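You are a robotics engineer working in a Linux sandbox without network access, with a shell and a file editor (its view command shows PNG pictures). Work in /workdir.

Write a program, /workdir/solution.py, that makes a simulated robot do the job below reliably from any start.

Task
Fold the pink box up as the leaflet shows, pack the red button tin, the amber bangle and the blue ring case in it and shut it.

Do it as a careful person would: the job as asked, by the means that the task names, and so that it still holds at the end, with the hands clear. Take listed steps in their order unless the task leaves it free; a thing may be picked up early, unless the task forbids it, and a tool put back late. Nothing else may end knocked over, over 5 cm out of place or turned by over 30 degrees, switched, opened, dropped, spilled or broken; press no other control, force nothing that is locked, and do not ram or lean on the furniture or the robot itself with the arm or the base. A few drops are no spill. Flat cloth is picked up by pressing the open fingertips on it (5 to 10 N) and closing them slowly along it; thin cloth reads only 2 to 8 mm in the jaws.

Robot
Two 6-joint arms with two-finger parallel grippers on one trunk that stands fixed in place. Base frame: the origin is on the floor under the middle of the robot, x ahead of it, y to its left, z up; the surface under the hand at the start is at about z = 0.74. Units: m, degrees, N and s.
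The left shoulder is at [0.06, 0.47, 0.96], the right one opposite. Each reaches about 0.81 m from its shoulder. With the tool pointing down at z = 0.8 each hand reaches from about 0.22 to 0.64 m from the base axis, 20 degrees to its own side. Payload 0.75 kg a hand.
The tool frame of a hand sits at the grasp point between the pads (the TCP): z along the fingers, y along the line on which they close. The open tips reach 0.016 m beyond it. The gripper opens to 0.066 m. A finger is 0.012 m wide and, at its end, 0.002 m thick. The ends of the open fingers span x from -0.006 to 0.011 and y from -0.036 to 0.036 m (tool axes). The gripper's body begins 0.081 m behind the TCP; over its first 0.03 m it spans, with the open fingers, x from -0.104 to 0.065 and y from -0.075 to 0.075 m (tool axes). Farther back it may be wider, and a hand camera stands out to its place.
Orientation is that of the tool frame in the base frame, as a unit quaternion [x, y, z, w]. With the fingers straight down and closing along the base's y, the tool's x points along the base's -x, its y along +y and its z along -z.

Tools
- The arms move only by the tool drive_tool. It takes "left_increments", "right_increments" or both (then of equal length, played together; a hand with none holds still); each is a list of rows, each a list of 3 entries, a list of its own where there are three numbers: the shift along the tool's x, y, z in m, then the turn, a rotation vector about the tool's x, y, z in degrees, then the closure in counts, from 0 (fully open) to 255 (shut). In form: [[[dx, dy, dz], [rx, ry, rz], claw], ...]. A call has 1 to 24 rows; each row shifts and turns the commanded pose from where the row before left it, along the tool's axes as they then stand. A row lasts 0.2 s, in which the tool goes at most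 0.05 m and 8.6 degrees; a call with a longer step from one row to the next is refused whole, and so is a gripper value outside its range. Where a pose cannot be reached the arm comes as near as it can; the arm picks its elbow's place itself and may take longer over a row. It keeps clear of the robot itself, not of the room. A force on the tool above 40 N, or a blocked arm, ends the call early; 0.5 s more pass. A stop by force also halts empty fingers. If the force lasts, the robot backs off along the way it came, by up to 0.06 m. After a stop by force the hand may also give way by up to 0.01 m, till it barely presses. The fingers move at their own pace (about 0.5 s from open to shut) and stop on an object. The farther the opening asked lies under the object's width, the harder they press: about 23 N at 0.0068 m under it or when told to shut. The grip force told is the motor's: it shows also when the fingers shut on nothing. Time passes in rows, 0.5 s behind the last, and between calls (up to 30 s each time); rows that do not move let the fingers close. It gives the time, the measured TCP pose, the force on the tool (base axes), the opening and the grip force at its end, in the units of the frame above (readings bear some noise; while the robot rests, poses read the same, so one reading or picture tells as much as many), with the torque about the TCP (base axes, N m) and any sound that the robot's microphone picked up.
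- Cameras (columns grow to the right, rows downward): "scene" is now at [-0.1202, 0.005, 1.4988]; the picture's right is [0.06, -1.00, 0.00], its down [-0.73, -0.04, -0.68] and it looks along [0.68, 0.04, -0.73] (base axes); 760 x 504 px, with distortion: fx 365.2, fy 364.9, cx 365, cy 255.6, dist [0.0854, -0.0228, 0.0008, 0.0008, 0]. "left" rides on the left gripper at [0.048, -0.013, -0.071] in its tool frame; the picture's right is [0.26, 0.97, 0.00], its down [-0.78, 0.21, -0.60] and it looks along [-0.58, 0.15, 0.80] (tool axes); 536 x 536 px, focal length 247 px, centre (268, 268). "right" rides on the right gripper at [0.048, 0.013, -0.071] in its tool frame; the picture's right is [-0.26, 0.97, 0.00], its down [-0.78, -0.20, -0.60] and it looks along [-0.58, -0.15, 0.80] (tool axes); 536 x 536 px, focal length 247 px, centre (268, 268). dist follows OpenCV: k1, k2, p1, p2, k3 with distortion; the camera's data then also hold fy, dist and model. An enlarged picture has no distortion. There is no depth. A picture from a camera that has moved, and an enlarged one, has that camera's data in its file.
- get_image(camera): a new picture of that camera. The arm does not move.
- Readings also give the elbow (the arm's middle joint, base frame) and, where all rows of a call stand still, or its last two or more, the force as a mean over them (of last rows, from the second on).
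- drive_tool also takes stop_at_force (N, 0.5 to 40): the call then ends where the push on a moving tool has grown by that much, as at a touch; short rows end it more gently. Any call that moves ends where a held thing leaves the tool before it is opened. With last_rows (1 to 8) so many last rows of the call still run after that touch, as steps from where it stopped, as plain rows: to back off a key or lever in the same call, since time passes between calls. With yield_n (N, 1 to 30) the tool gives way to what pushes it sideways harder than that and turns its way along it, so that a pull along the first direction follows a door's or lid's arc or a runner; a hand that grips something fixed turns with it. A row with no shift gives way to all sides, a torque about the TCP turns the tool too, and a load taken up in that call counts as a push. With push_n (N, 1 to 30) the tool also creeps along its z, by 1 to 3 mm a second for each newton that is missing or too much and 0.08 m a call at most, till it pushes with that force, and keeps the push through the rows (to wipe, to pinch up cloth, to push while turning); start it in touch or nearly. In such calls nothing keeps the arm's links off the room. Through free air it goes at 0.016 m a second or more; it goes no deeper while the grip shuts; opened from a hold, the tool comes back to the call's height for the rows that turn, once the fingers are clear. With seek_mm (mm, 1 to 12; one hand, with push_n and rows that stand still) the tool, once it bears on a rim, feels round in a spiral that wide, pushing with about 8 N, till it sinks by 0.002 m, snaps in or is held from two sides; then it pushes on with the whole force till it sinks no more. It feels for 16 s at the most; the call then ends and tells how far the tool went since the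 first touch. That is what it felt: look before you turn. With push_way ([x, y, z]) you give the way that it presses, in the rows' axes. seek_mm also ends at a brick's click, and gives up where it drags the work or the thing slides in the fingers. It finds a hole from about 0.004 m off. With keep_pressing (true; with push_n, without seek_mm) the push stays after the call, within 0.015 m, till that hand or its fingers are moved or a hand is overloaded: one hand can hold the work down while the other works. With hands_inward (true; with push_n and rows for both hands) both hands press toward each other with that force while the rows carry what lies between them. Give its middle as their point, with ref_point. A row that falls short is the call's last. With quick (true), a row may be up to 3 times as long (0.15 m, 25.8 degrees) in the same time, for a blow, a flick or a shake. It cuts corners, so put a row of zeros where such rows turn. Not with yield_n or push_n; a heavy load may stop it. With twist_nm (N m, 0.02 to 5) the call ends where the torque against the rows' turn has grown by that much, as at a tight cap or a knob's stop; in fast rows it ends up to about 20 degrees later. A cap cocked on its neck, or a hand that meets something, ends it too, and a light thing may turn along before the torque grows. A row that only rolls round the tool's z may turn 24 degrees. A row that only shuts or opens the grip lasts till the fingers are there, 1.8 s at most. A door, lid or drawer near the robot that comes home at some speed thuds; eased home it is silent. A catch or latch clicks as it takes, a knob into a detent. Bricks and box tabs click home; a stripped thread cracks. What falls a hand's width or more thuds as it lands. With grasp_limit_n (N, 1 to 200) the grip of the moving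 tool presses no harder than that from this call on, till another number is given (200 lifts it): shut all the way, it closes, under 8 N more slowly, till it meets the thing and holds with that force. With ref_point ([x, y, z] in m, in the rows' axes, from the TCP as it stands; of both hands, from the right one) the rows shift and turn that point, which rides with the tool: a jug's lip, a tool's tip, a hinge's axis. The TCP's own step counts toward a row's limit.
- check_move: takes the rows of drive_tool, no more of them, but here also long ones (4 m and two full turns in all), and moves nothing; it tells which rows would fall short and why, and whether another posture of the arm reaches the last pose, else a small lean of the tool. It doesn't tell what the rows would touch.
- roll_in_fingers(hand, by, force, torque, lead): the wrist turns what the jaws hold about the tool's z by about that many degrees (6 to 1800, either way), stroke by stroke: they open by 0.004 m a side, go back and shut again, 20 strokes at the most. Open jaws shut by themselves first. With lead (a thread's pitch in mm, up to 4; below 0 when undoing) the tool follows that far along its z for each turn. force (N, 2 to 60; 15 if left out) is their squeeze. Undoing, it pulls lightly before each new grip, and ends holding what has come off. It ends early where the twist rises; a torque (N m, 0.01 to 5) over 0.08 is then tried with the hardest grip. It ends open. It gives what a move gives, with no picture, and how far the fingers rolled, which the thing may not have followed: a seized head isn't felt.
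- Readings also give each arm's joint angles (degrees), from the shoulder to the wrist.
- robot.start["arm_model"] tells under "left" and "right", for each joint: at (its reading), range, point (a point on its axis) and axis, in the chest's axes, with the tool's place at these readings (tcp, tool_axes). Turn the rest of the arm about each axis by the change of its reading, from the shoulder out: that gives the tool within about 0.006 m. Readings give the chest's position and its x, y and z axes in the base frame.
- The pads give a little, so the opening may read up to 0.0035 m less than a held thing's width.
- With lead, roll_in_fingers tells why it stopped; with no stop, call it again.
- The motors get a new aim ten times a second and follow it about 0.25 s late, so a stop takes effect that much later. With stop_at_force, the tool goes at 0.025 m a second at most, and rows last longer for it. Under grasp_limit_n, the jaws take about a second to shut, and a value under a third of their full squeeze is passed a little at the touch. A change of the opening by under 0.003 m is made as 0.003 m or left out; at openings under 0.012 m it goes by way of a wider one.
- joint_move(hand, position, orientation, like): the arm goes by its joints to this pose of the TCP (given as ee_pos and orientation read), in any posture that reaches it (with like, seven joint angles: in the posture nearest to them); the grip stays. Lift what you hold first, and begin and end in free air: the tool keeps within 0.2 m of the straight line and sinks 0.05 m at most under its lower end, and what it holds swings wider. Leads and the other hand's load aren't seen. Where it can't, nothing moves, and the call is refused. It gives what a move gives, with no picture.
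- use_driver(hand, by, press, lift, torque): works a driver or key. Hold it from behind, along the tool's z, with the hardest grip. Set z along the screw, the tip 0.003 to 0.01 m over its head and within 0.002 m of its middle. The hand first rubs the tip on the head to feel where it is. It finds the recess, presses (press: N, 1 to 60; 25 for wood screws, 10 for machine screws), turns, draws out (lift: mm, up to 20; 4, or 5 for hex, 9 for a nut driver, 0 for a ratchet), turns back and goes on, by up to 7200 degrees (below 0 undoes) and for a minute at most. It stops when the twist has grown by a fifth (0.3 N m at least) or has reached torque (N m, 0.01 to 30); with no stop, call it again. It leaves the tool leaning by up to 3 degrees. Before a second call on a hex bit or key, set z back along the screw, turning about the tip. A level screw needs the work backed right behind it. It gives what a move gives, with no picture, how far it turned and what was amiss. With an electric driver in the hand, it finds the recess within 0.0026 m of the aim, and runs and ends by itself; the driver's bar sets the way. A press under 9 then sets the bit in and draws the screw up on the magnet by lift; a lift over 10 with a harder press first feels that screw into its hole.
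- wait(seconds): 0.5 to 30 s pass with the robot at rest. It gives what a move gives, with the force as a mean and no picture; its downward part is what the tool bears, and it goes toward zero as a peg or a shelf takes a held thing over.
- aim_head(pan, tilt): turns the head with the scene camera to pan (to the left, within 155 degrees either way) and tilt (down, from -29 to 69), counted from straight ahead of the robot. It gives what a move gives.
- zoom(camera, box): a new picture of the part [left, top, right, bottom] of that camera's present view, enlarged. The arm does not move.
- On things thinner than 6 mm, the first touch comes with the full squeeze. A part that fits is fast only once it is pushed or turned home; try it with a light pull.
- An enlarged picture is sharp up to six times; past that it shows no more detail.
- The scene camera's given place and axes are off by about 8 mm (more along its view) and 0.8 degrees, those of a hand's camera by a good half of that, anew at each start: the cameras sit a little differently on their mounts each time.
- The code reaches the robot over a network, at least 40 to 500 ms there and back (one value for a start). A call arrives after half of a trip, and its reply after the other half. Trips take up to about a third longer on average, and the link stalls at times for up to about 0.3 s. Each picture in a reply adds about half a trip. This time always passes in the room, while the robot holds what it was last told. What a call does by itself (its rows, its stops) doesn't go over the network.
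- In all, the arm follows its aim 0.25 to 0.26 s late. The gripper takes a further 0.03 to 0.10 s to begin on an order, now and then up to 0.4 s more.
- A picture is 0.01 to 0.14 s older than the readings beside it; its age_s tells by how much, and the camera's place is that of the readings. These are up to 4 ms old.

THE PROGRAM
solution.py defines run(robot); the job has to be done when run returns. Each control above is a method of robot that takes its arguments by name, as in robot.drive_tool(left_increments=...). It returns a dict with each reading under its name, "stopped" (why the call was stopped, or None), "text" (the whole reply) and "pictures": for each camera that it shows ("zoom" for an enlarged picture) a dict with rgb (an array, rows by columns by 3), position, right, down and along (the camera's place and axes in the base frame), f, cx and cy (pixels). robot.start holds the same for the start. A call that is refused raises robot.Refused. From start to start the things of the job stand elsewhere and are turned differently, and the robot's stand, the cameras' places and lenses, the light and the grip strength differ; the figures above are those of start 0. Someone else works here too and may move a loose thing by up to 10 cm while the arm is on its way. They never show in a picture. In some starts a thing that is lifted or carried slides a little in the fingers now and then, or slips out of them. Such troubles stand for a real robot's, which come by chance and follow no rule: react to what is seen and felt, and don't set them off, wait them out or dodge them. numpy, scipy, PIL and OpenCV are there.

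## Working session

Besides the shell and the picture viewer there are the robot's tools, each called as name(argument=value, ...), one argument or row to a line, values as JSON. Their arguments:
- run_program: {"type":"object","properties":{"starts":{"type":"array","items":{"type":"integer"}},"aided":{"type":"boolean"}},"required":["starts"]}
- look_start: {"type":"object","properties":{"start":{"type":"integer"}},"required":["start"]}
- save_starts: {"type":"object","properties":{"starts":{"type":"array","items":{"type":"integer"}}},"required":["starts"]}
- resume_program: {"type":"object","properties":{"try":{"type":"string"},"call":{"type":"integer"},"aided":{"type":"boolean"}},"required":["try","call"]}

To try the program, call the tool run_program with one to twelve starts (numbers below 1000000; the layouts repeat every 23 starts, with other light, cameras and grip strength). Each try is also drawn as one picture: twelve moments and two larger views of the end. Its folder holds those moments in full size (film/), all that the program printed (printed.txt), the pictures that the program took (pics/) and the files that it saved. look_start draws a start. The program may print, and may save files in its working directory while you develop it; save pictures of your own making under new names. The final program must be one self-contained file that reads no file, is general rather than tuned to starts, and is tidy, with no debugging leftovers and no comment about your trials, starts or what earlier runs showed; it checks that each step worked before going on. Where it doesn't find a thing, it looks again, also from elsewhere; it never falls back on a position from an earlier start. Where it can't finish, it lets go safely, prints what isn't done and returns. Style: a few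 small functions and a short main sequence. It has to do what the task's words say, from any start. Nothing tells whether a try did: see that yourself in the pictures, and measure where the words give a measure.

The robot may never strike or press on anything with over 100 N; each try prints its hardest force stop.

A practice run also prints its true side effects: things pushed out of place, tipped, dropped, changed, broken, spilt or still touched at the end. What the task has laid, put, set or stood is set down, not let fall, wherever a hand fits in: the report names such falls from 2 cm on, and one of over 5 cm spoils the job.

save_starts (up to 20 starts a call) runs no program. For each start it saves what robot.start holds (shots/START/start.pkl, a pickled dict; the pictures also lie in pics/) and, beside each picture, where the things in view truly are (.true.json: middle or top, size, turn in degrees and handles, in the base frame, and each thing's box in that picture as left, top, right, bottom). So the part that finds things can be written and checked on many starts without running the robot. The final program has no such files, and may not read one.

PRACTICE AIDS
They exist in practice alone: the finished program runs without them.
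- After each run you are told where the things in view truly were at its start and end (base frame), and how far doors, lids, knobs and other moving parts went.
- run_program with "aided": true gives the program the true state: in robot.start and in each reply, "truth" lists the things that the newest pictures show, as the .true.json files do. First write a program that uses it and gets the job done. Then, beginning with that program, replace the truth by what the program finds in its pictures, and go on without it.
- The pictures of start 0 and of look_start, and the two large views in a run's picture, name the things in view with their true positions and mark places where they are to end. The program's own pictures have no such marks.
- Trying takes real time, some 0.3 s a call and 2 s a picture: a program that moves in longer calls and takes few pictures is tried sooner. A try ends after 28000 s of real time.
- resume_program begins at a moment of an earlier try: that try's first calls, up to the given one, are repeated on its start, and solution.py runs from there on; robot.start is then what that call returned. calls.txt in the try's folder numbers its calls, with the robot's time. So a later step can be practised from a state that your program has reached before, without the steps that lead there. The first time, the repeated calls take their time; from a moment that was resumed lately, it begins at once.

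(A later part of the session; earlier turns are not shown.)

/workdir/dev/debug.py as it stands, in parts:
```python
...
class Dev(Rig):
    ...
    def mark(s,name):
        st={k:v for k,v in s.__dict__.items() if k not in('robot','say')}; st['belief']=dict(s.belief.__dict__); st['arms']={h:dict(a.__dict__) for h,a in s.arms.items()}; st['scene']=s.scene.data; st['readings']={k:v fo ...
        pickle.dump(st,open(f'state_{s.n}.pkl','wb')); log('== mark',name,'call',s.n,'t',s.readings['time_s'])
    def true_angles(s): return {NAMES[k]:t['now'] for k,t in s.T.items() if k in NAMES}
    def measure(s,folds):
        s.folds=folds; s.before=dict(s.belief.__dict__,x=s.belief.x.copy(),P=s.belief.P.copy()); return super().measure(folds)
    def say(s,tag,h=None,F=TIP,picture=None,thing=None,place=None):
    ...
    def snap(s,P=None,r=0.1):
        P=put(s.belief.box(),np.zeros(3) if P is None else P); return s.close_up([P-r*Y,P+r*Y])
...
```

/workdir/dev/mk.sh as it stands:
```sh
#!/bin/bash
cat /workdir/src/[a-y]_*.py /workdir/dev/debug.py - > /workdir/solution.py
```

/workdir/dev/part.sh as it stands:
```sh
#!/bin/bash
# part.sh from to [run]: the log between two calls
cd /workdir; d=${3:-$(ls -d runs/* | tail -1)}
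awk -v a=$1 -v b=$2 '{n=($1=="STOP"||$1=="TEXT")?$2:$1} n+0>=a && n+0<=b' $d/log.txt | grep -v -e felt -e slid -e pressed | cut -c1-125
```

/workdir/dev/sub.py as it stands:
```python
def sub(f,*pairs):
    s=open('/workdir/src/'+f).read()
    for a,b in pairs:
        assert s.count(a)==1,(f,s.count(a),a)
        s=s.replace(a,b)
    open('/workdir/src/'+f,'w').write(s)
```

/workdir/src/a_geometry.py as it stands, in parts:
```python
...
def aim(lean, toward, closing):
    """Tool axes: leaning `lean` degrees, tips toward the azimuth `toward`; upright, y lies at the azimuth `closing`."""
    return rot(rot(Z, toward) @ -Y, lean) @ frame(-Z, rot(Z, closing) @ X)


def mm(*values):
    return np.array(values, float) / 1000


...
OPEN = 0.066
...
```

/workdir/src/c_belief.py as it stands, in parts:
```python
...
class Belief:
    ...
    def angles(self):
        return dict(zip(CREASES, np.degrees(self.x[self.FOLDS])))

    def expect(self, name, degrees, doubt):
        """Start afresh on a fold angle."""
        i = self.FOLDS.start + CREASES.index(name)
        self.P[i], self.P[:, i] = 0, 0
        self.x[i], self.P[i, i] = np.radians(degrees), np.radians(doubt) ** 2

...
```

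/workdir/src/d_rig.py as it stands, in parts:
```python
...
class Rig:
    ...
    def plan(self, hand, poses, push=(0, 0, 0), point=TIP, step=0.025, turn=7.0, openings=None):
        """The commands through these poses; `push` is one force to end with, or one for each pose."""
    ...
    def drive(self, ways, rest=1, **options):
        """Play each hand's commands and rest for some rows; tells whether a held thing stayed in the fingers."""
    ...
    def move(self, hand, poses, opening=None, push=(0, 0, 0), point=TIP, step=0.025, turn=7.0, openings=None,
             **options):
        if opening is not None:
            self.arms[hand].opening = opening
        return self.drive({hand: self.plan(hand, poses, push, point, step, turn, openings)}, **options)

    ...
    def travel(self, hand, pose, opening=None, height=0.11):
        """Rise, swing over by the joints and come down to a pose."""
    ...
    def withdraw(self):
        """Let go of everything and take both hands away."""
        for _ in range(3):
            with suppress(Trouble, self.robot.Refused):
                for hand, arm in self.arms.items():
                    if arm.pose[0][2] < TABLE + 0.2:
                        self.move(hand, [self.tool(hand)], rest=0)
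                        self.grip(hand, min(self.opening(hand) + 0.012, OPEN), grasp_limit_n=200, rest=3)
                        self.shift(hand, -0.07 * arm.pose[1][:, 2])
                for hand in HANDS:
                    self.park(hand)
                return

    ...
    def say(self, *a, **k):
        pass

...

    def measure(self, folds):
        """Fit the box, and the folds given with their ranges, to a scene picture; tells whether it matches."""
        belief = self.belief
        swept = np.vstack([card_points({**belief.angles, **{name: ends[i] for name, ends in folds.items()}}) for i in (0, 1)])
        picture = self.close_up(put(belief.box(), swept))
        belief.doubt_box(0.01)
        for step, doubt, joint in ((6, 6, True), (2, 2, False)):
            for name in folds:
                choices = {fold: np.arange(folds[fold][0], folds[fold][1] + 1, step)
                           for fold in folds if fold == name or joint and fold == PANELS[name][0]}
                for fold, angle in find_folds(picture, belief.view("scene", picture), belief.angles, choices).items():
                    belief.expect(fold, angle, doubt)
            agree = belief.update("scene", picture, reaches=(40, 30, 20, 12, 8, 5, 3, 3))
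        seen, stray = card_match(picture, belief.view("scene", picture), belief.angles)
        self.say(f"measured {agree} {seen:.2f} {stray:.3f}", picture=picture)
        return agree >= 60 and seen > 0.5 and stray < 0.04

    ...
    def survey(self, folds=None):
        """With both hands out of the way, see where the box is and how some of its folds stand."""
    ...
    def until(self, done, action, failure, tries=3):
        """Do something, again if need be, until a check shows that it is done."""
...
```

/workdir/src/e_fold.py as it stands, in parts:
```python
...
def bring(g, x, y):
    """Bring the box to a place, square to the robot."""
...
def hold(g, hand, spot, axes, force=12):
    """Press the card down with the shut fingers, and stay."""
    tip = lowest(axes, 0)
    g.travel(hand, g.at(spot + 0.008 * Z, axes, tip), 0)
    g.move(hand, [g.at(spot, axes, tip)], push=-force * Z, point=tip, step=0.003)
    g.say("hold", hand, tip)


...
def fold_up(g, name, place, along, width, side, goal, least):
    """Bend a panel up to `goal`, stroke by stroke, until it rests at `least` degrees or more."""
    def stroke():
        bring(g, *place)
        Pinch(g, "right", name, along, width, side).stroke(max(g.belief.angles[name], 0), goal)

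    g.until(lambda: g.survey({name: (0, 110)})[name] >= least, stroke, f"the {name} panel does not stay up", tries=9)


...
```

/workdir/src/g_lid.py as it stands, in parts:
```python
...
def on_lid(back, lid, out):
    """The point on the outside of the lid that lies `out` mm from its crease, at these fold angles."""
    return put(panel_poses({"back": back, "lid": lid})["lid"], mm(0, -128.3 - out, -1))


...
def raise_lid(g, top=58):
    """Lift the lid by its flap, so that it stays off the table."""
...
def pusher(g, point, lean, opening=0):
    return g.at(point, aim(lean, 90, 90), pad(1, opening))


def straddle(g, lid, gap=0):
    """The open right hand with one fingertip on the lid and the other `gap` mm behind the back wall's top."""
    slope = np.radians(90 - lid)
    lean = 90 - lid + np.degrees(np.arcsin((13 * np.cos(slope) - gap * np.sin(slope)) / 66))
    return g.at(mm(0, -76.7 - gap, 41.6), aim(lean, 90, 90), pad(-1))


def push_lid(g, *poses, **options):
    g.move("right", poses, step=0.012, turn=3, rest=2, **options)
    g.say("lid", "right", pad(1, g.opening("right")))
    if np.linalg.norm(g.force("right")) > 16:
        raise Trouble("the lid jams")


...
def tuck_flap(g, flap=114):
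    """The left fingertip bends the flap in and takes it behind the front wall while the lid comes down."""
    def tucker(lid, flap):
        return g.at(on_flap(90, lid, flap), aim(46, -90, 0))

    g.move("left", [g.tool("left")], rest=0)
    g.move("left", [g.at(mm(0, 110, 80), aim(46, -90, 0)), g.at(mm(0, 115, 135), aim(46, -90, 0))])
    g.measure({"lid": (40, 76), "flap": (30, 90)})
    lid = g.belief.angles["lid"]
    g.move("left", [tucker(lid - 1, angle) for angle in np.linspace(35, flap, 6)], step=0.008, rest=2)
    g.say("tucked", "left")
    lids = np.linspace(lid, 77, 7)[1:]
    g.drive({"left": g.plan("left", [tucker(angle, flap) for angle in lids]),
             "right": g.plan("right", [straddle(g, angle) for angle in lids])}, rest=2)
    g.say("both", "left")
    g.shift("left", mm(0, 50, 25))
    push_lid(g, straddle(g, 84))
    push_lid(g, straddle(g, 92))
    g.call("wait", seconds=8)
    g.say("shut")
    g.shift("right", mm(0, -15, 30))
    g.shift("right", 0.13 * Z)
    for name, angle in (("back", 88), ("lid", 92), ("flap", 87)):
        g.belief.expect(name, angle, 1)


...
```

```bash
cd /workdir && dev/part.sh 813 900 runs/087_start1; echo; dev/part.sh 771 900 runs/087_start4; ls start0/pics; ls runs/087_start2
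```

```text
813 spotted blue ring case [397  56  -2  -1] err[ 6. -0.] -2 tilt0  box[0 0 1]-0 
814 measured 479 0.92 0.000 <lid 0/-0> <back -0/0> <flap 59/57> at[349  36   1]  box[0 0 1]-1 
815 measured 473 0.92 0.000  at[349  36   1]  box[0 0 1]-1 
827 measured 470 0.92 0.000  at[358 -37   0]  box[0 0 1]-0 
829 hold    l [ 0.7 71.1 55. ] F[-2.  2. 20.] op0/24  box[0 0 1]-0 
835 raised  r [   1.6 -169.7  194.4] F[-1. -4. -1.] op2/17 flap=51 lid=11 box[-1 -1  2]-1 1
842 lid     r [   2.2 -113.2  144.7] F[-2. -1.  0.] op0/26 flap=56 lid=8.7 box[-1 -1  1]-1 
843 lid     r [  3.5 -69.  105.4] F[-2. -2.  1.] op66/0 back=90 nBE=90 fBE=90 box[-1 -1  1]-1 
844 lid     r [  4.1 -56.1 103. ] F[-1. -3.  2.] op66/0 lid=23 box[-1 -1  1]-1 
845 lid     r [  4.3 -44.1  98.5] F[-1. -4.  1.] op66/0 lid=36 box[-1 -1  2]-1 1
846 lid     r [  4.5 -35.7  93. ] F[-2. -4.  1.] op66/0 lid=46 box[-1 -1  2]-1 1
847 lid     r [  4.9 -29.5  87. ] F[-2. -4.  4.] op66/0 lid=54 box[-1 -1  1]-1 
850 measured 199 0.87 0.000 <lid 55/54> <flap 54/56> at[359 -36  -1]  box[-2  0  1]-0 
851 tucked  l [  7.   51.2 106.3] F[-2.  4.  1.] op0/24 flap=112 box[-1  1  1]-0 
852 both    l [ 3.3 60.4 54.8] F[-0.  2.  1.] op0/24 flap=117 lid=74 box[-1  1  1]-0 
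854 lid     r [  4.  -14.5  62.5] F[-1. -4.  2.] op66/0 flap=96 lid=81 box[-2  2  1]-0 
855 lid     r [  3.4 -12.5  52.8] F[-2. -2.  3.] op66/0 flap=90 lid=90 box[-2  2  1]-0 
856 shut     box[-2  2  1]-0 
861 measured 275 0.94 0.000 <lid 92/91> <back 89/90> <flap 84/89> at[357 -34  -1]  box[0 0 1]-0 

771 spotted blue ring case [398  55  -2  -1] err[ 7. -1.] -1 tilt0  box[0 1 1]-1 
772 measured 475 0.92 0.000 <lid 0/-0> <back 0/0> <flap 53/52> at[350  36   0]  box[-1  1  1]-1 
773 measured 466 0.92 0.000  at[349  36   0]  box[0 1 1]-1 
782 measured 463 0.92 0.000  at[360 -38   0]  box[-1  0  1]-0 
784 hold    l [-1.1 71.7 54.8] F[-1.  1. 19.] op0/18  box[-1  0  1]-0 
790 raised  r [   0.5 -171.3  196.3] F[-3. -2. -1.] op2/15 lid=11 flap=44 box[-1  0  2]-0 1
797 lid     r [   2.7 -113.7  146.1] F[-3. -1.  1.] op0/19 lid=8.8 flap=52 box[0 0 1]-0 
798 lid     r [  5.  -69.2 105.4] F[-3. -3.  1.] op66/0 nBE=90 back=90 fBE=90 box[0 0 1]-0 
799 lid     r [  5.9 -55.9 103.7] F[-2. -3.  2.] op66/0 lid=23 box[0 0 1]-0 
800 lid     r [  6.2 -44.7  98.9] F[-2. -3.  2.] op66/0 lid=35 box[0 0 1]-0 
801 lid     r [  6.8 -36.3  93.5] F[-2. -4.  1.] op66/0 lid=44 box[0 0 1]-0 
802 lid     r [  6.7 -30.   86.7] F[-1. -4.  2.] op66/0 lid=54 box[0 0 1]-0 
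805 measured 220 0.88 0.000 <lid 55/53> <flap 50/52> at[361 -36   0]  box[-2  1  1]0 
806 tucked  l [  6.9  51.1 108.4] F[-2.  5.  2.] op0/18 back=88 lid=57 flap=107 box[1 1 1]-1 
807 both    l [ 3.7 60.4 54.4] F[0. 1. 2.] op0/18 lid=75 flap=115 box[1 1 1]-1 
809 lid     r [  5.6 -14.2  62.9] F[-0. -3.  2.] op66/0 lid=81 flap=96 box[0 2 1]-1 
810 lid     r [  5.3 -13.1  53.5] F[-2. -3.  3.] op66/0 lid=90 flap=90 box[0 2 1]-1 
811 shut     box[0 2 1]-1 
816 measured 260 0.93 0.000 <lid 92/91> <back 89/90> <flap 84/90> at[361 -34  -1]  box[0 0 1]-0 
000_left.json
000_left.png
000_right.json
000_right.png
000_scene.json
000_scene.png
calls.txt
film
film.png
fit_108.jpg
fit_108.pkl
fit_128.jpg
fit_128.pkl
fit_129.jpg
fit_129.pkl
fit_137.jpg
fit_137.pkl
fit_160.jpg
fit_160.pkl
fit_161.jpg
fit_161.pkl
fit_162.jpg
fit_162.pkl
fit_171.jpg
fit_171.pkl
fit_173.jpg
fit_173.pkl
fit_175.jpg
fit_175.pkl
fit_177.jpg
fit_177.pkl
fit_179.jpg
fit_179.pkl
fit_181.jpg
fit_181.pkl
fit_183.jpg
fit_183.pkl
fit_185.jpg
fit_185.pkl
fit_187.jpg
fit_187.pkl
fit_189.jpg
fit_189.pkl
fit_191.jpg
fit_191.pkl
fit_193.jpg
fit_193.pkl
fit_195.jpg
fit_195.pkl
fit_197.jpg
fit_197.pkl
fit_199.jpg
fit_199.pkl
fit_201.jpg
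fit_201.pkl
fit_203.jpg
fit_203.pkl
fit_205.jpg
fit_205.pkl
fit_207.jpg
fit_207.pkl
fit_232.jpg
fit_232.pkl
fit_253.jpg
fit_253.pkl
fit_26.jpg
fit_26.pkl
fit_27.jpg
fit_27.pkl
fit_271.jpg
fit_271.pkl
fit_294.jpg
fit_294.pkl
fit_295.jpg
fit_295.pkl
fit_304.jpg
fit_304.pkl
fit_320.jpg
fit_320.pkl
fit_321.jpg
fit_321.pkl
fit_348.jpg
fit_348.pkl
fit_349.jpg
fit_349.pkl
fit_35.jpg
fit_35.pkl
fit_350.jpg
fit_350.pkl
fit_359.jpg
fit_359.pkl
fit_387.jpg
fit_387.pkl
fit_388.jpg
fit_388.pkl
fit_411.jpg
fit_411.pkl
fit_412.jpg
fit_412.pkl
fit_43.jpg
fit_43.pkl
fit_434.jpg
fit_434.pkl
fit_435.jpg
fit_435.pkl
fit_470.jpg
fit_470.pkl
fit_471.jpg
fit_471.pkl
fit_472.jpg
fit_472.pkl
fit_481.jpg
fit_481.pkl
fit_494.jpg
fit_494.pkl
fit_517.jpg
fit_517.pkl
fit_536.jpg
fit_536.pkl
fit_552.jpg
fit_552.pkl
fit_553.jpg
fit_553.pkl
fit_554.jpg
fit_554.pkl
fit_562.jpg
fit_562.pkl
fit_58.jpg
fit_58.pkl
fit_585.jpg
fit_585.pkl
fit_610.jpg
fit_610.pkl
fit_625.jpg
fit_625.pkl
fit_626.jpg
fit_626.pkl
fit_627.jpg
fit_627.pkl
fit_636.jpg
fit_636.pkl
fit_662.jpg
fit_662.pkl
fit_679.jpg
fit_679.pkl
fit_680.jpg
fit_680.pkl
fit_689.jpg
fit_689.pkl
fit_690.jpg
fit_690.pkl
fit_702.jpg
fit_702.pkl
fit_704.jpg
fit_704.pkl
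fit_716.jpg
fit_716.pkl
fit_718.jpg
fit_718.pkl
fit_730.jpg
fit_730.pkl
fit_732.jpg
fit_732.pkl
fit_734.jpg
fit_734.pkl
fit_736.jpg
fit_736.pkl
fit_738.jpg
fit_738.pkl
fit_739.jpg
fit_739.pkl
fit_749.jpg
fit_749.pkl
fit_770.jpg
fit_770.pkl
fit_781.jpg
fit_781.pkl
fit_782.jpg
fit_782.pkl
fit_784.jpg
fit_784.pkl
fit_786.jpg
fit_786.pkl
fit_788.jpg
fit_788.pkl
fit_790.jpg
fit_790.pkl
fit_792.jpg
fit_792.pkl
fit_794.jpg
fit_794.pkl
fit_796.jpg
fit_796.pkl
fit_798.jpg
fit_798.pkl
fit_8.jpg
fit_8.pkl
fit_800.jpg
fit_800.pkl
fit_802.jpg
fit_802.pkl
fit_804.jpg
fit_804.pkl
fit_806.jpg
fit_806.pkl
fit_808.jpg
fit_808.pkl
fit_810.jpg
fit_810.pkl
fit_812.jpg
fit_812.pkl
fit_814.jpg
fit_814.pkl
fit_816.jpg
fit_816.pkl
fit_818.jpg
fit_818.pkl
fit_82.jpg
fit_82.pkl
fit_820.jpg
fit_820.pkl
fit_822.jpg
fit_822.pkl
fit_824.jpg
fit_824.pkl
fit_825.jpg
fit_825.pkl
fit_827.jpg
fit_827.pkl
fit_829.jpg
fit_829.pkl
fit_831.jpg
fit_831.pkl
fit_833.jpg
fit_833.pkl
fit_835.jpg
fit_835.pkl
fit_837.jpg
fit_837.pkl
fit_839.jpg
fit_839.pkl
fit_841.jpg
fit_841.pkl
fit_843.jpg
fit_843.pkl
fit_845.jpg
fit_845.pkl
fit_847.jpg
fit_847.pkl
fit_849.jpg
fit_849.pkl
fit_851.jpg
fit_851.pkl
fit_853.jpg
fit_853.pkl
fit_855.jpg
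fit_855.pkl
fit_857.jpg
fit_857.pkl
fit_859.jpg
fit_859.pkl
fit_861.jpg
fit_861.pkl
fit_863.jpg
fit_863.pkl
fit_865.jpg
fit_865.pkl
fit_867.jpg
fit_867.pkl
log.txt
pics
printed.txt
solution.py
state_22.pkl
state_25.pkl
state_320.pkl
state_387.pkl
state_411.pkl
state_434.pkl
state_470.pkl
state_57.pkl
state_679.pkl
state_737.pkl
state_867.pkl
```

```bash
cd /workdir && python3 dev/mont.py 3 620 runs/087_start2/fit_{160,161,171,738,770,782}.jpg; dev/part.sh 125 260 runs/087_start2 | grep -e measured | head -20;  cat dev/refit.py dev/mont.py; ls runs/087_start2/pics | head -5
```

```text
128 measured 280 0.79 0.000 <far 82/82> at[ 309 -152   -2] far=82 box[-6  1  1]1 
129 measured 280 0.79 0.000  at[ 309 -152   -2]  box[-6  1  1]1 
137 measured 321 0.93 0.000  at[ 343 -151    0]  box[-5  1  1]0 
   STOP 150 stopped in row 2 (right hand): the held thing left the tool; the commanded pose is now the measured one
160 measured 265 0.86 0.000 <far 86/86> at[ 326 -152    1] fFE=-6.5 far=86 fBE=-6.5 box[-5  2  1]0 
161 measured 317 0.96 0.000 <near 52/0> at[ 326 -152    1]  box[-5  2  1]0 
162 measured 323 0.96 0.000  at[ 326 -152    1]  box[-5  2  1]0 
171 measured 336 0.99 0.101  at[ 392 -149    0]  box[-5  2  1]1 
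173 measured 335 0.99 0.100  at[ 392 -149    0]  box[-5  2  1]1 
175 measured 336 0.99 0.100  at[ 392 -149    0]  box[-5  2  1]1 
177 measured 338 0.99 0.100  at[ 392 -149    0]  box[-5  2  1]1 
179 measured 336 0.99 0.100  at[ 392 -149    0]  box[-5  2  1]1 
181 measured 337 0.99 0.100  at[ 392 -149    0]  box[-5  2  1]1 
183 measured 336 0.99 0.100  at[ 392 -149    0]  box[-5  2  1]1 
185 measured 335 0.99 0.100  at[ 392 -149    0]  box[-5  2  1]1 
187 measured 336 0.99 0.100  at[ 392 -149    0]  box[-5  2  1]1 
189 measured 335 0.99 0.100  at[ 392 -149    0]  box[-5  2  1]1 
191 measured 336 0.99 0.100  at[ 392 -149    0]  box[-5  2  1]1 
193 measured 335 0.99 0.100  at[ 392 -149    0]  box[-5  2  1]1 
195 measured 336 0.99 0.100  at[ 392 -149    0]  box[-5  2  1]1 
exec(open('/workdir/dev/env.py').read())
import pickle,time
for f in sys.argv[1:]:
    data,before,folds,truth=pickle.load(open(f,'rb'))
    if not folds: continue
    pic=Picture(dict(data,rgb=cv2.imdecode(data['rgb'],1)))
    g=Rig.__new__(Rig); g.belief=Belief(); g.belief.__dict__.update(before); g.close_up=lambda p:pic
    t=time.time(); ok=g.measure(folds)
    print(f[5:],ok,' '.join(f"<{short(k)} {g.belief.angles[k]:.0f}/{truth.get(k,-99):.0f}>" for k in folds),f'{time.time()-t:.1f}s')
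    cv2.imwrite('pics/refit.png',overlay(pic,g.belief.view('scene',pic),g.belief.angles))
import sys,cv2,numpy as np
def mont(files,out,cols=2,w=760):
    ims=[]
    for f in files:
        im=cv2.imread(f) if isinstance(f,str) else f
        im=cv2.resize(im,(w,int(im.shape[0]*w/im.shape[1])),interpolation=cv2.INTER_AREA)
        if isinstance(f,str): cv2.putText(im,f.split('/')[-1][:-4],(4,14),0,0.5,(0,255,255),1)
        ims.append(im)
    rows=[]
    for i in range(0,len(ims),cols):
        r=ims[i:i+cols]; h=max(x.shape[0] for x in r)
        r=[np.pad(x,((0,h-x.shape[0]),(0,0),(0,0))) for x in r]
        r+= [np.zeros_like(r[0])]*(cols-len(r))
        rows.append(np.hstack(r))
    cv2.imwrite(out,np.vstack(rows))
if __name__=='__main__':
    mont(sys.argv[3:],'/workdir/pics/m.png',int(sys.argv[1]),int(sys.argv[2]))
000_left.json
000_left.png
000_right.json
000_right.png
000_scene.json
```

View /workdir/pics/m.png

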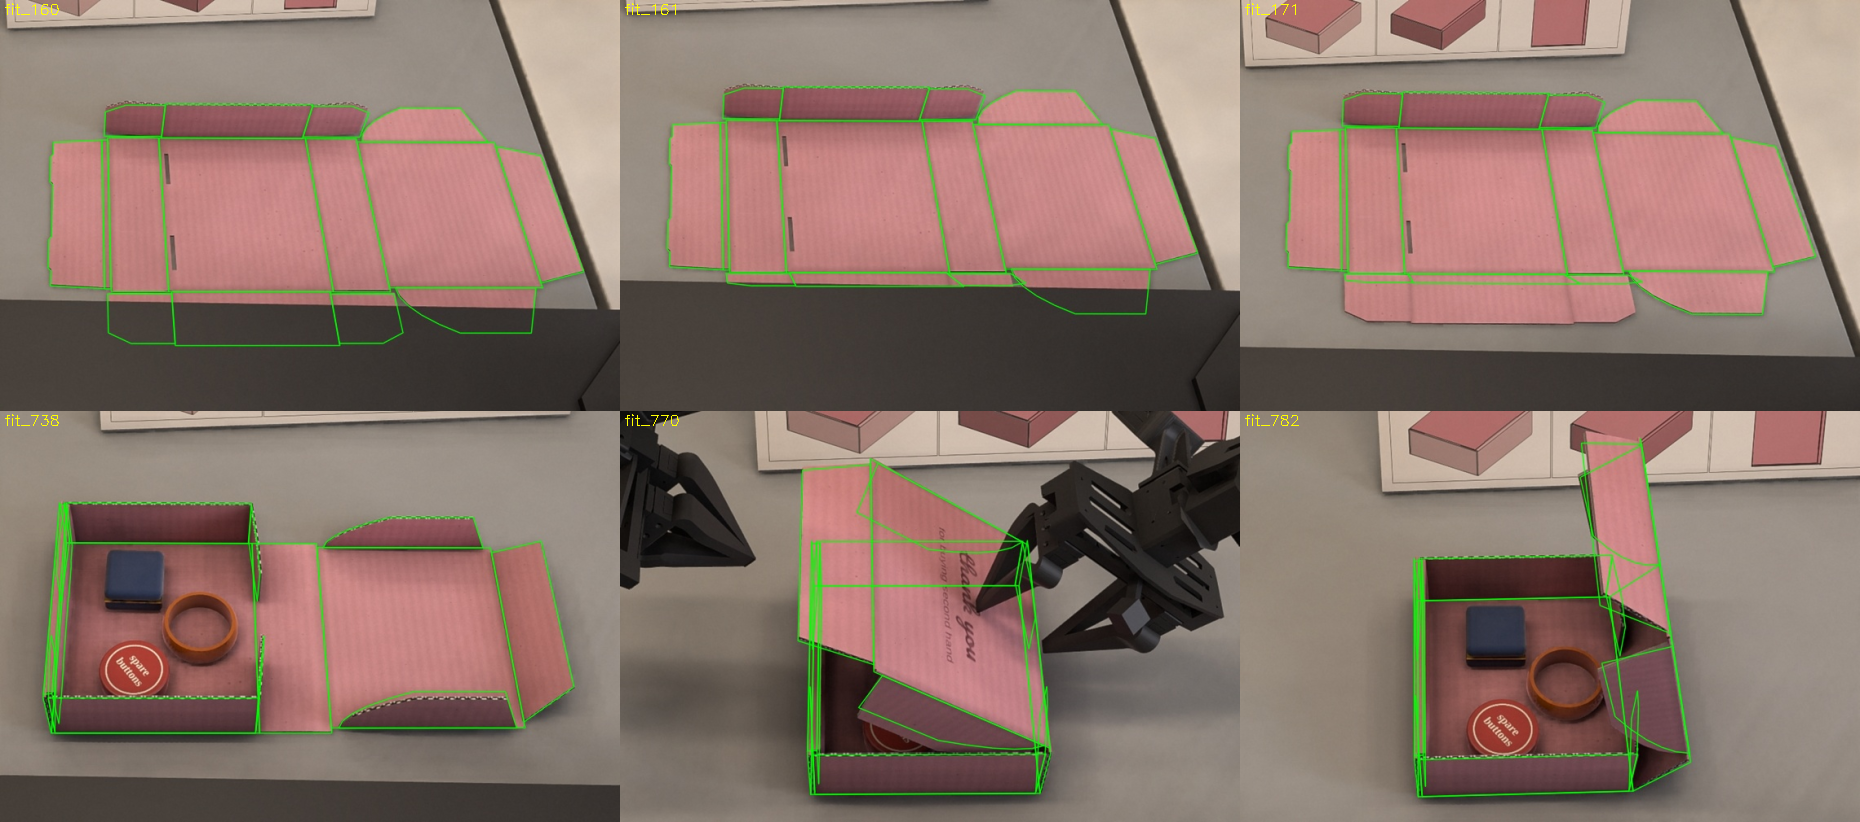

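```bash
cd /workdir && cat dev/sub.py && python3 - <<'E'
exec(open('dev/sub.py').read())
sub('src/d_rig.py',
('''    def measure(self, folds):
''','''    def measure(self, folds, strays=0.04):
'''),
("seen > 0.5 and stray < 0.04","seen > 0.5 and stray < strays"),
('''        for _ in range(3):
            if self.measure(folds or {}):
''','''        for strays in (0.04, 0.09, 0.15):
            if self.measure(folds or {}, strays):
'''))
sub('src/e_fold.py',
('''    g.until(lambda: g.survey({name: (0, 110)})[name] >= least''','''    bring(g, *place)
    g.until(lambda: g.survey({name: (0, 110)})[name] >= least'''))
sub('dev/debug.py',("def measure(s,folds):","def measure(s,folds,*a):"),("return super().measure(folds)","return super().measure(folds,*a)"))
E
cp runs/087_start2/state_737.pkl dev/state.pkl
dev/mk.sh <<'E'
def main(g):
    g.survey({"lid": (0, 100), "back": (0, 92), "flap": (30, 95)})
    bring(g, 0.36, -0.04)
    hold(g, "left", mm(0, 70.5, 54.5), aim(46, -90, 0), 16)
    g.mark('held')
    raise_lid(g)
    S=lambda: (g.snap(mm(0,-150,60),0.2), g.say('snap','right'))
    S()
    g.travel("right", pusher(g, mm(0, -310, 14), 42), 0, height=0.2)
    S()
    for step in ((mm(0, -260, 14), 42), (mm(0, -225, 34), 47), (mm(0, -185, 75), 54),(on_lid(62, 0, 106), 55), (on_lid(76, 0, 96), 52)):
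        push_lid(g,pusher(g,*step)); S()
E
```

```text
def sub(f,*pairs):
    s=open('/workdir/src/'+f).read()
    for a,b in pairs:
        assert s.count(a)==1,(f,s.count(a),a)
        s=s.replace(a,b)
    open('/workdir/src/'+f,'w').write(s)Traceback (most recent call last):
  File "<stdin>", line 2, in <module>
  File "<string>", line 2, in sub
FileNotFoundError: [Errno 2] No such file or directory: '/workdir/src/src/d_rig.py'
```

resume_program(
  try="087_start2",
  call=737,
  aided=true,
)

```text
start 2: the program ran to its end; ended at 1656 s after 35 calls; force stops 0; side effects: flat box roll is still touched; flat box lid is still touched; picture: runs/088_start2/film.png
truly, at the start (base frame, m): pink box middle [0.38, -0.098, 0.741], turned 170.0 degrees; red button tin middle [0.357, 0.232, 0.749], turned -142.0 degrees; pink box inside top [0.379, -0.1, 0.742], turned 170.0 degrees; amber bangle middle [0.568, 0.209, 0.749], turned -112.0 degrees; blue ring case middle [0.435, 0.226, 0.752], turned 99.0 degrees; small folded orange t-shirt middle [0.39, 0.435, 0.771], turned -89.0 degrees; small folded blue t-shirt middle [0.393, 0.439, 0.75], turned -91.0 degrees; pink box right side middle [0.269, -0.079, 0.741], turned to -0.0 degrees (shut 90.0, open 0.0); pink box inner wall middle [0.407, 0.059, 0.741], turned to -0.0 degrees (shut 90.0, open 0.0); pink box right back ear middle [0.252, -0.179, 0.741], turned to 0.0 degrees (shut 90.0, open 0.0); pink box right front ear middle [0.286, 0.021, 0.741], turned to -0.0 degrees (shut 90.0, open 0.0); pink box wall top middle [0.402, 0.031, 0.741], turned to -0.0 degrees (shut 90.0, open 0.0); pink box front wall middle [0.397, 0.002, 0.741], turned to -0.0 degrees (shut 90.0, open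 0.0); pink box back wall middle [0.362, -0.199, 0.741], turned to -0.0 degrees (shut 90.0, open 0.0); pink box right lid wing middle [0.244, -0.281, 0.741], turned to 0.0 degrees (shut 90.0, open 0.0); pink box left front ear middle [0.508, -0.017, 0.741], turned to -0.0 degrees (shut 90.0, open 0.0)
truly, at the end (base frame, m): pink box middle [0.355, -0.037, 0.741], turned -179.0 degrees; red button tin middle [0.31, -0.021, 0.752], turned -141.0 degrees; pink box inside top [0.355, -0.038, 0.743], turned -179.0 degrees; amber bangle middle [0.355, -0.068, 0.752], turned -113.0 degrees; blue ring case middle [0.395, -0.015, 0.755], turned 90.0 degrees; pink box wall top middle [0.354, 0.036, 0.794], turned to 82.7 degrees (shut 90.0, open 0.0); pink box lid middle [0.358, -0.146, 0.858], turned to 21.5 degrees (shut 90.0, open 0.0); pink box inner wall middle [0.354, 0.033, 0.769], turned to 96.4 degrees (shut 90.0, open 0.0); pink box front wall middle [0.354, 0.039, 0.768], turned to 90.5 degrees (shut 90.0, open 0.0); pink box lid flap middle [0.358, -0.148, 0.95], turned to 25.0 degrees (shut 90.0, open 0.0); pink box right front ear middle [0.296, 0.035, 0.768], turned to 90.0 degrees (shut 90.0, open 0.0); pink box left front ear middle [0.411, 0.037, 0.767], turned to 90.0 degrees (shut 90.0, open 0.0); pink box left lid wing middle [0.438, -0.125, 0.864], turned to 93.6 degrees (shut 90.0, open 0.0); pink box right lid wing middle [0.275, -0.129, 0.864], turned to 89.3 degrees (shut 90.0, open 0.0); pink box right side middle [0.269, -0.039, 0.768], turned to 89.4 degrees (shut 90.0, open 0.0); pink box left side middle [0.442, -0.034, 0.768], turned to 89.8 degrees (shut 90.0, open 0.0)
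truly, parts that move: pink box right side turns from 90 (shut) to 0 (open) degrees: -0 at the start, -0 to 139.3 on the way, 89.4 at the end; pink box inner wall turns from 90 (shut) to 0 (open) degrees: -0 at the start, -0 to 108.9 on the way, 96.4 at the end; pink box right back ear turns from 90 (shut) to 0 (open) degrees: 0 at the start, -11.3 to 150.2 on the way, 85.4 at the end; pink box right front ear turns from 90 (shut) to 0 (open) degrees: -0 at the start, -11.3 to 150 on the way, 90 at the end; pink box wall top turns from 90 (shut) to 0 (open) degrees: -0 at the start, -0.1 to 100.3 on the way, 82.7 at the end; pink box front wall turns from 90 (shut) to 0 (open) degrees: -0 at the start, -2.3 to 90.6 on the way, 90.5 at the end; pink box back wall turns from 90 (shut) to 0 (open) degrees: -0 at the start, -0.8 to 1.2 on the way, -0 at the end; pink box right lid wing turns from 90 (shut) to 0 (open) degrees: 0 at the start, 0 to 150.6 on the way, 89.3 at the end
```

```bash
cd /workdir && python3 - <<'E'
exec(open('dev/sub.py').read())
sub('d_rig.py',
('''    def measure(self, folds):
''','''    def measure(self, folds, strays=0.04):
'''),
("seen > 0.5 and stray < 0.04","seen > 0.5 and stray < strays"),
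('''        for _ in range(3):
            if self.measure(folds or {}):
''','''        for strays in (0.04, 0.09, 0.15):
            if self.measure(folds or {}, strays):
'''))
sub('e_fold.py',
('''    g.until(lambda: g.survey({name: (0, 110)})[name] >= least''','''    bring(g, *place)
    g.until(lambda: g.survey({name: (0, 110)})[name] >= least'''))
sub('../dev/debug.py',("def measure(s,folds):","def measure(s,folds,*a):"),("return super().measure(folds)","return super().measure(folds,*a)"))
E
cat runs/088_start2/log.txt | cut -c1-130; d=runs/088_start2; python3 dev/mont.py 3 620 $(ls $d/pics/*zoom.png | tail -7)
```

```text
738 measured 457 0.91 0.000 <lid -0/0> <back 0/-0> <flap 46/45> at[351  33   1]  box[-7  3  1]0 
739 measured 450 0.91 0.000  at[351  33   1]  box[-7  3  1]0 
749 measured 452 0.92 0.000  at[360 -39   1]  box[-6  2  1]0 
751 hold    l [-0.8 71.4 54.8] F[-1. -0. 18.] op0/22  box[-6  2  1]0 
== mark held call 751 t 1618.0
755 raised  r [   0.7 -175.9  197.1] F[-2. -3. -2.] op2/14 flap=38 lid=11 box[-6  1  3]-1 1
760 snap    r [  -0.8 -280.   149.7] F[ 0.  0. -2.] op20/0 flap=41 box[-6  1  1]-1 
762 snap    r [  -0.4 -311.    14. ] F[-2. -0.  1.] op0/22  box[-6  1  1]-1 
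763 lid     r [   0.4 -260.    14.7] F[-3. -1.  1.] op0/22  box[-6  1  1]-1 
764 snap    r [   0.4 -260.    14.7] F[-3. -1.  1.] op0/22  box[-6  1  1]-1 
765 lid     r [   3.9 -233.    34.1] F[-2. -7.  2.] op0/21 flap=38 box[-5  2  1]0 
766 snap    r [   3.9 -233.    34.1] F[-2. -7.  2.] op0/21  box[-5  2  1]0 
767 lid     r [   8.7 -194.    79. ] F[-1. -6.  3.] op0/22 flap=7.6 lid=28 box[-5  2  1]0 
768 snap    r [   8.7 -194.    79. ] F[-1. -6.  3.] op0/22  box[-5  2  1]0 
769 lid     r [   0.8 -153.2  140.6] F[-1. -0. -3.] op0/22 flap=25 lid=19 box[-5  2  1]0 
770 snap    r [   0.8 -153.2  140.6] F[-1. -0. -3.] op0/22  box[-5  2  1]0 
771 lid     r [   1.3 -114.1  145.7] F[-3. -2. -0.] op0/22 lid=22 box[-5  2  1]0 
772 snap    r [   1.3 -114.1  145.7] F[-3. -2. -0.] op0/22  box[-5  2  1]0 
== mark end call 772 t 1656.2
```

View /workdir/pics/m.png

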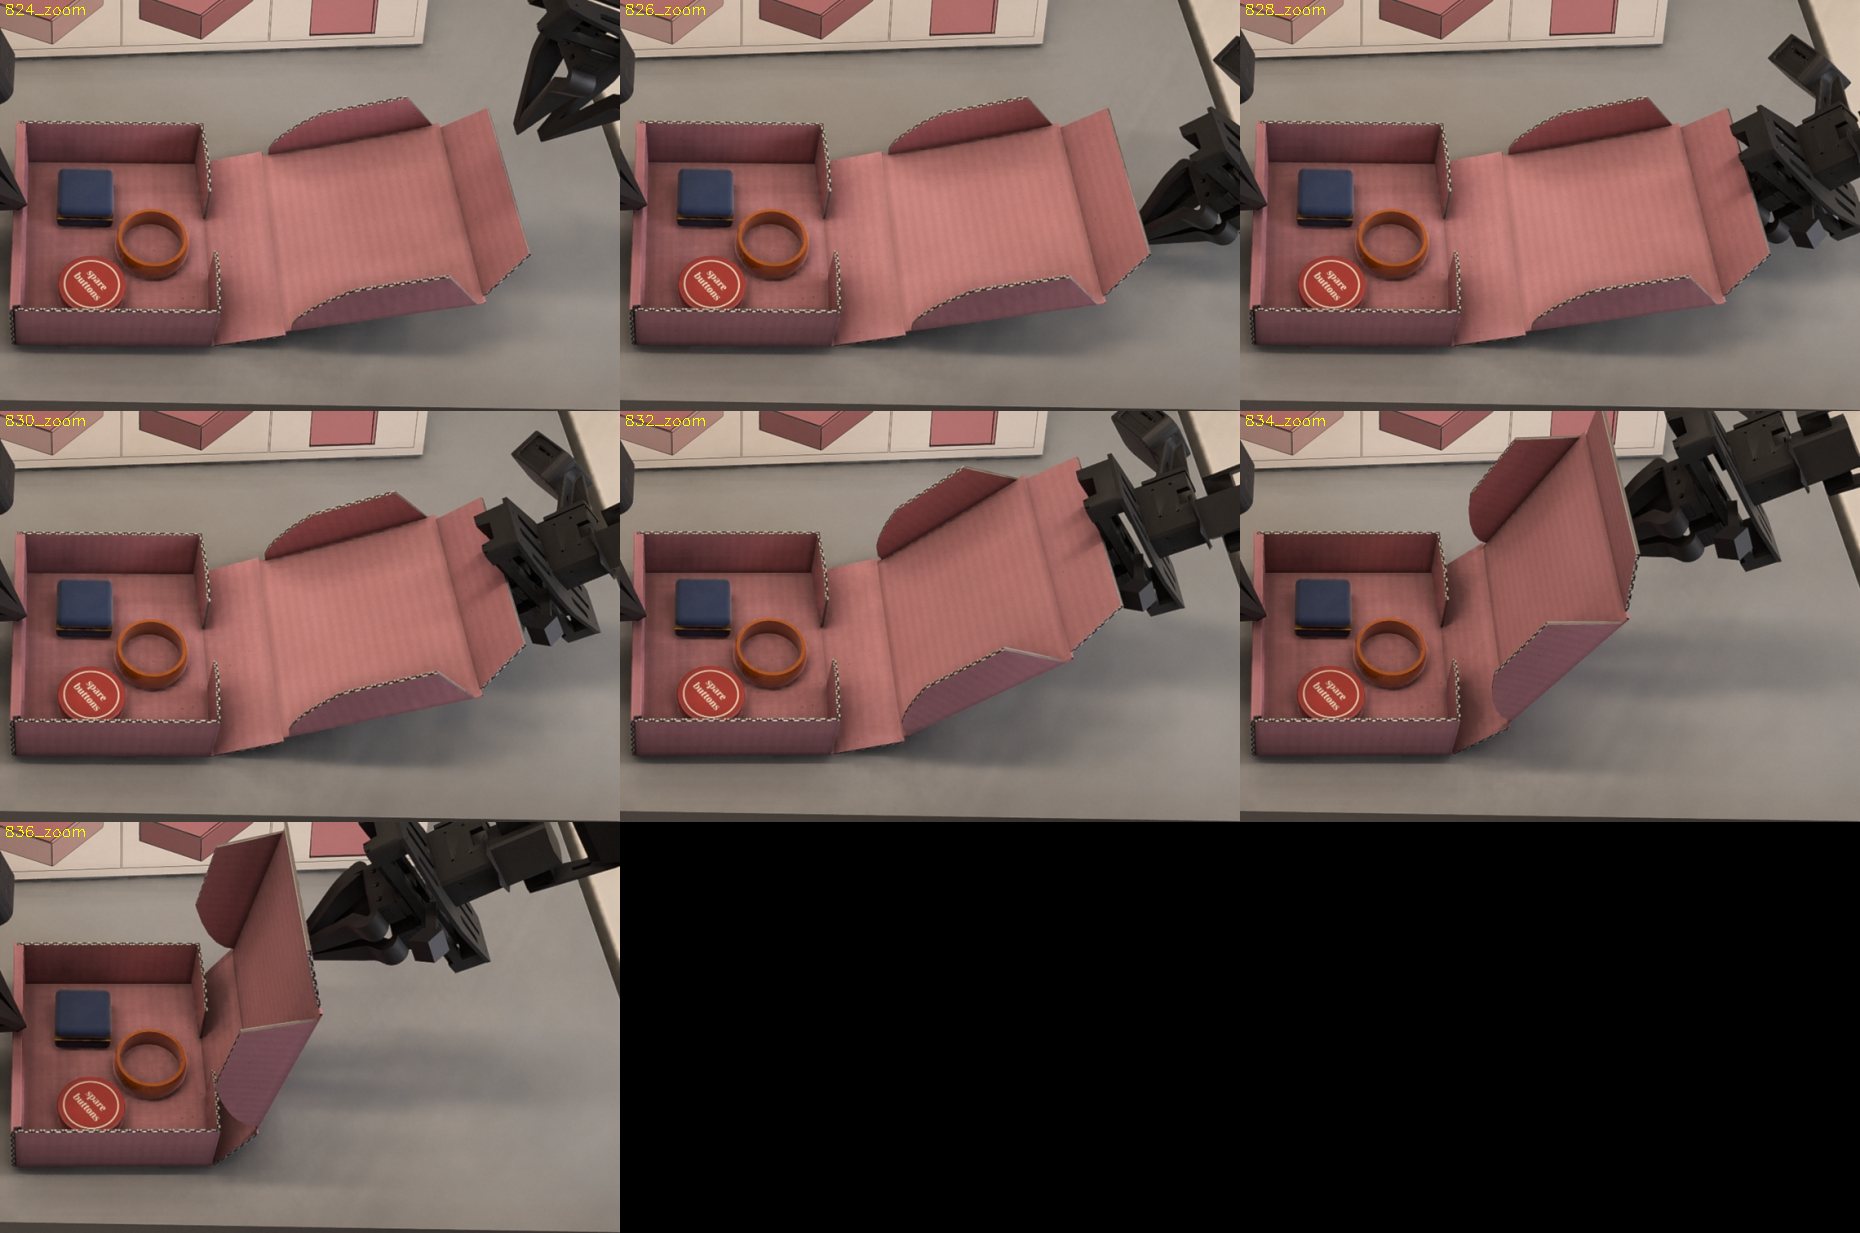

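```bash
cd /workdir && python3 - <<'E'
exec(open('dev/sub.py').read())
sub('g_lid.py',
('''    g.travel("right", pusher(g, mm(0, -310, 14), 42), 0, height=0.2)
    push_lid(g, *(pusher(g, *step) for step in ((mm(0, -260, 14), 42), (mm(0, -225, 34), 47), (mm(0, -185, 75), 54),
                                                (on_lid(62, 0, 106), 55), (on_lid(76, 0, 96), 52))))
''','''    g.travel("right", pusher(g, mm(0, -310, 14), 42), 0, height=0.2)
    push_lid(g, *(pusher(g, on_lid(back, 0, out), lean) for back, out, lean in
                  ((5, 128, 42), (14, 124, 49), (26, 120, 55), (44, 114, 56), (62, 106, 55), (76, 96, 52))))
'''),
('''    g.measure({"lid": (40, 76), "flap": (30, 90)})
    lid = g.belief.angles["lid"]
    g.move("left", [tucker(lid - 1, angle) for angle in np.linspace(35, flap, 6)], step=0.008, rest=2)
    g.say("tucked", "left")
    lids = np.linspace(lid, 77, 7)[1:]
    g.drive({"left": g.plan("left", [tucker(angle, flap) for angle in lids]),
             "right": g.plan("right", [straddle(g, angle) for angle in lids])}, rest=2)
    g.say("both", "left")
''','''    g.measure({"lid": (40, 76), "flap": (10, 90)})
    lid, rest = g.belief.angles["lid"], g.belief.angles["flap"]
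    g.move("left", [tucker(lid - 1, angle) for angle in np.linspace(rest - 20, flap, 6)], step=0.008, rest=2)
    g.say("tucked", "left")
    for goal in (77, 79, 81):
        lids = np.linspace(lid, goal, int(goal - lid) // 4 + 2)[1:]
        g.drive({"left": g.plan("left", [tucker(min(angle, 78), flap) for angle in lids]),
                 "right": g.plan("right", [straddle(g, angle) for angle in lids])}, rest=2)
        g.say("both", "left")
        g.belief.expect("flap", flap, 3)
        lid = goal
        if g.measure({"lid": (54, 86)}) and g.belief.angles["lid"] > 73:
            break
'''))
E
cp runs/088_start2/state_751.pkl dev/state.pkl
dev/mk.sh <<'E'
def main(g):
    raise_lid(g)
    S=lambda: (g.snap(mm(0,-150,60),0.2), g.say('snap','right'))
    g.travel("right", pusher(g, mm(0, -310, 14), 42), 0, height=0.2)
    for back,out,lean in ((5, 128, 42), (14, 124, 49), (26, 120, 55), (44, 114, 56), (62, 106, 55), (76, 96, 52)):
        push_lid(g,pusher(g,on_lid(back,0,out),lean)); S()
    push_lid(g, pusher(g, on_lid(84, 4, 70), 48, OPEN), pusher(g, on_lid(90, 10, 52), 47, OPEN), openings=[OPEN, OPEN])
    for lid, out, lean in ((25, 54, 48), (38, 57, 46), (48, 58, 44)):
        push_lid(g, pusher(g, on_lid(90, lid, out), lean, OPEN))
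    push_lid(g, straddle(g, 57, -1.5))
    g.belief.expect("back", 90, 1)
    g.belief.expect("lid", 56, 3)
    tuck_flap(g)
    g.survey({"lid": (0, 100), "back": (0, 92), "flap": (30, 95)})
E
```

```text
(no output)
```

resume_program(
  try="088_start2",
  call=751,
  aided=true,
)

```text
start 2: the program ran to its end; ended at 1706 s after 41 calls; force stops 0; side effects: none; picture: runs/089_start2/film.png
truly, at the start (base frame, m): pink box middle [0.38, -0.098, 0.741], turned 170.0 degrees; red button tin middle [0.357, 0.232, 0.749], turned -142.0 degrees; pink box inside top [0.379, -0.1, 0.742], turned 170.0 degrees; amber bangle middle [0.568, 0.209, 0.749], turned -112.0 degrees; blue ring case middle [0.435, 0.226, 0.752], turned 99.0 degrees; small folded orange t-shirt middle [0.39, 0.435, 0.771], turned -89.0 degrees; small folded blue t-shirt middle [0.393, 0.439, 0.75], turned -91.0 degrees; pink box right side middle [0.269, -0.079, 0.741], turned to -0.0 degrees (shut 90.0, open 0.0); pink box inner wall middle [0.407, 0.059, 0.741], turned to -0.0 degrees (shut 90.0, open 0.0); pink box right back ear middle [0.252, -0.179, 0.741], turned to 0.0 degrees (shut 90.0, open 0.0); pink box right front ear middle [0.286, 0.021, 0.741], turned to -0.0 degrees (shut 90.0, open 0.0); pink box wall top middle [0.402, 0.031, 0.741], turned to -0.0 degrees (shut 90.0, open 0.0); pink box front wall middle [0.397, 0.002, 0.741], turned to -0.0 degrees (shut 90.0, open 0.0); pink box back wall middle [0.362, -0.199, 0.741], turned to -0.0 degrees (shut 90.0, open 0.0); pink box right lid wing middle [0.244, -0.281, 0.741], turned to 0.0 degrees (shut 90.0, open 0.0); pink box left front ear middle [0.508, -0.017, 0.741], turned to -0.0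 degrees (shut 90.0, open 0.0)
truly, at the end (base frame, m): pink box middle [0.356, -0.034, 0.741], turned 180.0 degrees; blue ring case middle [0.396, -0.015, 0.755], turned 88.0 degrees; small folded orange t-shirt middle [0.39, 0.435, 0.771], turned -89.0 degrees; small folded blue t-shirt middle [0.393, 0.439, 0.75], turned -91.0 degrees; pink box wall top middle [0.356, 0.039, 0.794], turned to 82.8 degrees (shut 90.0, open 0.0); pink box right front ear middle [0.299, 0.039, 0.768], turned to 89.6 degrees (shut 90.0, open 0.0); pink box front wall middle [0.356, 0.042, 0.768], turned to 89.5 degrees (shut 90.0, open 0.0); pink box right back ear middle [0.297, -0.107, 0.768], turned to 89.5 degrees (shut 90.0, open 0.0); pink box inner wall middle [0.356, 0.035, 0.769], turned to 96.4 degrees (shut 90.0, open 0.0); pink box lid flap middle [0.356, 0.031, 0.774], turned to 88.2 degrees (shut 90.0, open 0.0); pink box back wall middle [0.355, -0.111, 0.768], turned to 87.6 degrees (shut 90.0, open 0.0)
truly, parts that move: pink box right side turns from 90 (shut) to 0 (open) degrees: -0 at the start, -0 to 89.4 on the way, 89.4 at the end; pink box inner wall turns from 90 (shut) to 0 (open) degrees: -0 at the start, -0 to 96.5 on the way, 96.4 at the end; pink box right back ear turns from 90 (shut) to 0 (open) degrees: 0 at the start, 0 to 90.1 on the way, 89.5 at the end; pink box right front ear turns from 90 (shut) to 0 (open) degrees: -0 at the start, -0 to 89.7 on the way, 89.6 at the end; pink box wall top turns from 90 (shut) to 0 (open) degrees: -0 at the start, -0 to 82.8 on the way, 82.8 at the end; pink box front wall turns from 90 (shut) to 0 (open) degrees: -0 at the start, -0 to 90.5 on the way, 89.5 at the end; pink box back wall turns from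 90 (shut) to 0 (open) degrees: -0 at the start, -0 to 90.5 on the way, 87.6 at the end; pink box right lid wing turns from 90 (shut) to 0 (open) degrees: 0 at the start, 0 to 89.3 on the way, 89.3 at the end
```

```bash
cd /workdir; d=$(ls -d runs/* | tail -1); grep -v snap $d/log.txt | cut -c1-130;  python3 dev/mont.py 3 620 $(ls $d/pics/*zoom.png | tail -9)
```

```text
755 raised  r [   0.8 -175.8  197. ] F[-2. -3. -2.] op2/15 flap=38 lid=11 fBE=87 box[-6  1  3]-1 1
761 lid     r [  -0.1 -255.8   15.7] F[-0.  0. -2.] op0/22 back=19 flap=41 box[-6  1  1]-1 
763 lid     r [  -0.2 -247.7   42.7] F[ 3.  0. -2.] op0/22 back=22 box[-6  1  1]-1 
765 lid     r [   0.1 -231.9   75.6] F[ 3.  0. -3.] op0/22 back=29 box[-6  1  1]-1 
767 lid     r [   1.  -197.3  116.1] F[-0. -0. -3.] op0/22 back=42 lid=6.1 box[-6  1  1]-1 
769 lid     r [   1.4 -152.   141.5] F[-0. -1. -3.] op0/22 back=56 lid=8.6 box[-6  1  1]0 
771 lid     r [   1.7 -114.1  145.5] F[-3. -2.  1.] op0/22 back=70 box[-6  1  1]0 
773 lid     r [  1.8 -69.5 106.2] F[-2. -3.  1.] op66/0 nBE=90 back=90 fBE=90 box[-6  1  1]0 
774 lid     r [  5.6 -56.8 104.1] F[-1. -3.  2.] op66/0 lid=21 box[-6  1  1]0 
775 lid     r [  5.3 -45.7 100. ] F[-2. -3.  2.] op66/0 lid=32 box[-6  1  2]0 
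776 lid     r [  5.1 -37.3  95. ] F[-2. -4.  1.] op66/0 lid=42 box[-6  1  2]0 
777 lid     r [  4.5 -30.4  88.6] F[-2. -3.  2.] op66/0 lid=52 box[-6  1  1]0 
780 measured 233 0.86 0.000 <lid 53/51> <flap 40/41> at[360 -37   0]  box[-6  2  1]0 
781 tucked  l [  7.1  47.  115.6] F[-2.  5.  2.] op0/22 back=86 flap=106 lid=58 box[-3  3  1]0 
782 both    l [ 3.2 59.4 56.3] F[-0.  2.  1.] op0/22 flap=113 lid=76 box[-4  2  1]0 
783 measured 135 0.85 0.001 <lid 74/76> at[362 -40   0]  box[-6  5  1]0 
785 lid     r [  1.7 -13.2  64.6] F[-1. -1.  2.] op66/0 flap=93 lid=82 box[-6  6  1]0 
786 lid     r [  1.9 -11.4  55. ] F[-3. -3.  2.] op66/0 flap=89 lid=91 box[-6  6  1]0 
787 shut     box[-6  6  1]0 
792 measured 270 0.92 0.000 <lid 100/92> <back 85/88> <flap 78/88> at[362 -36  -1]  box[-6  2  1]1 
== mark end call 792 t 1705.8
```

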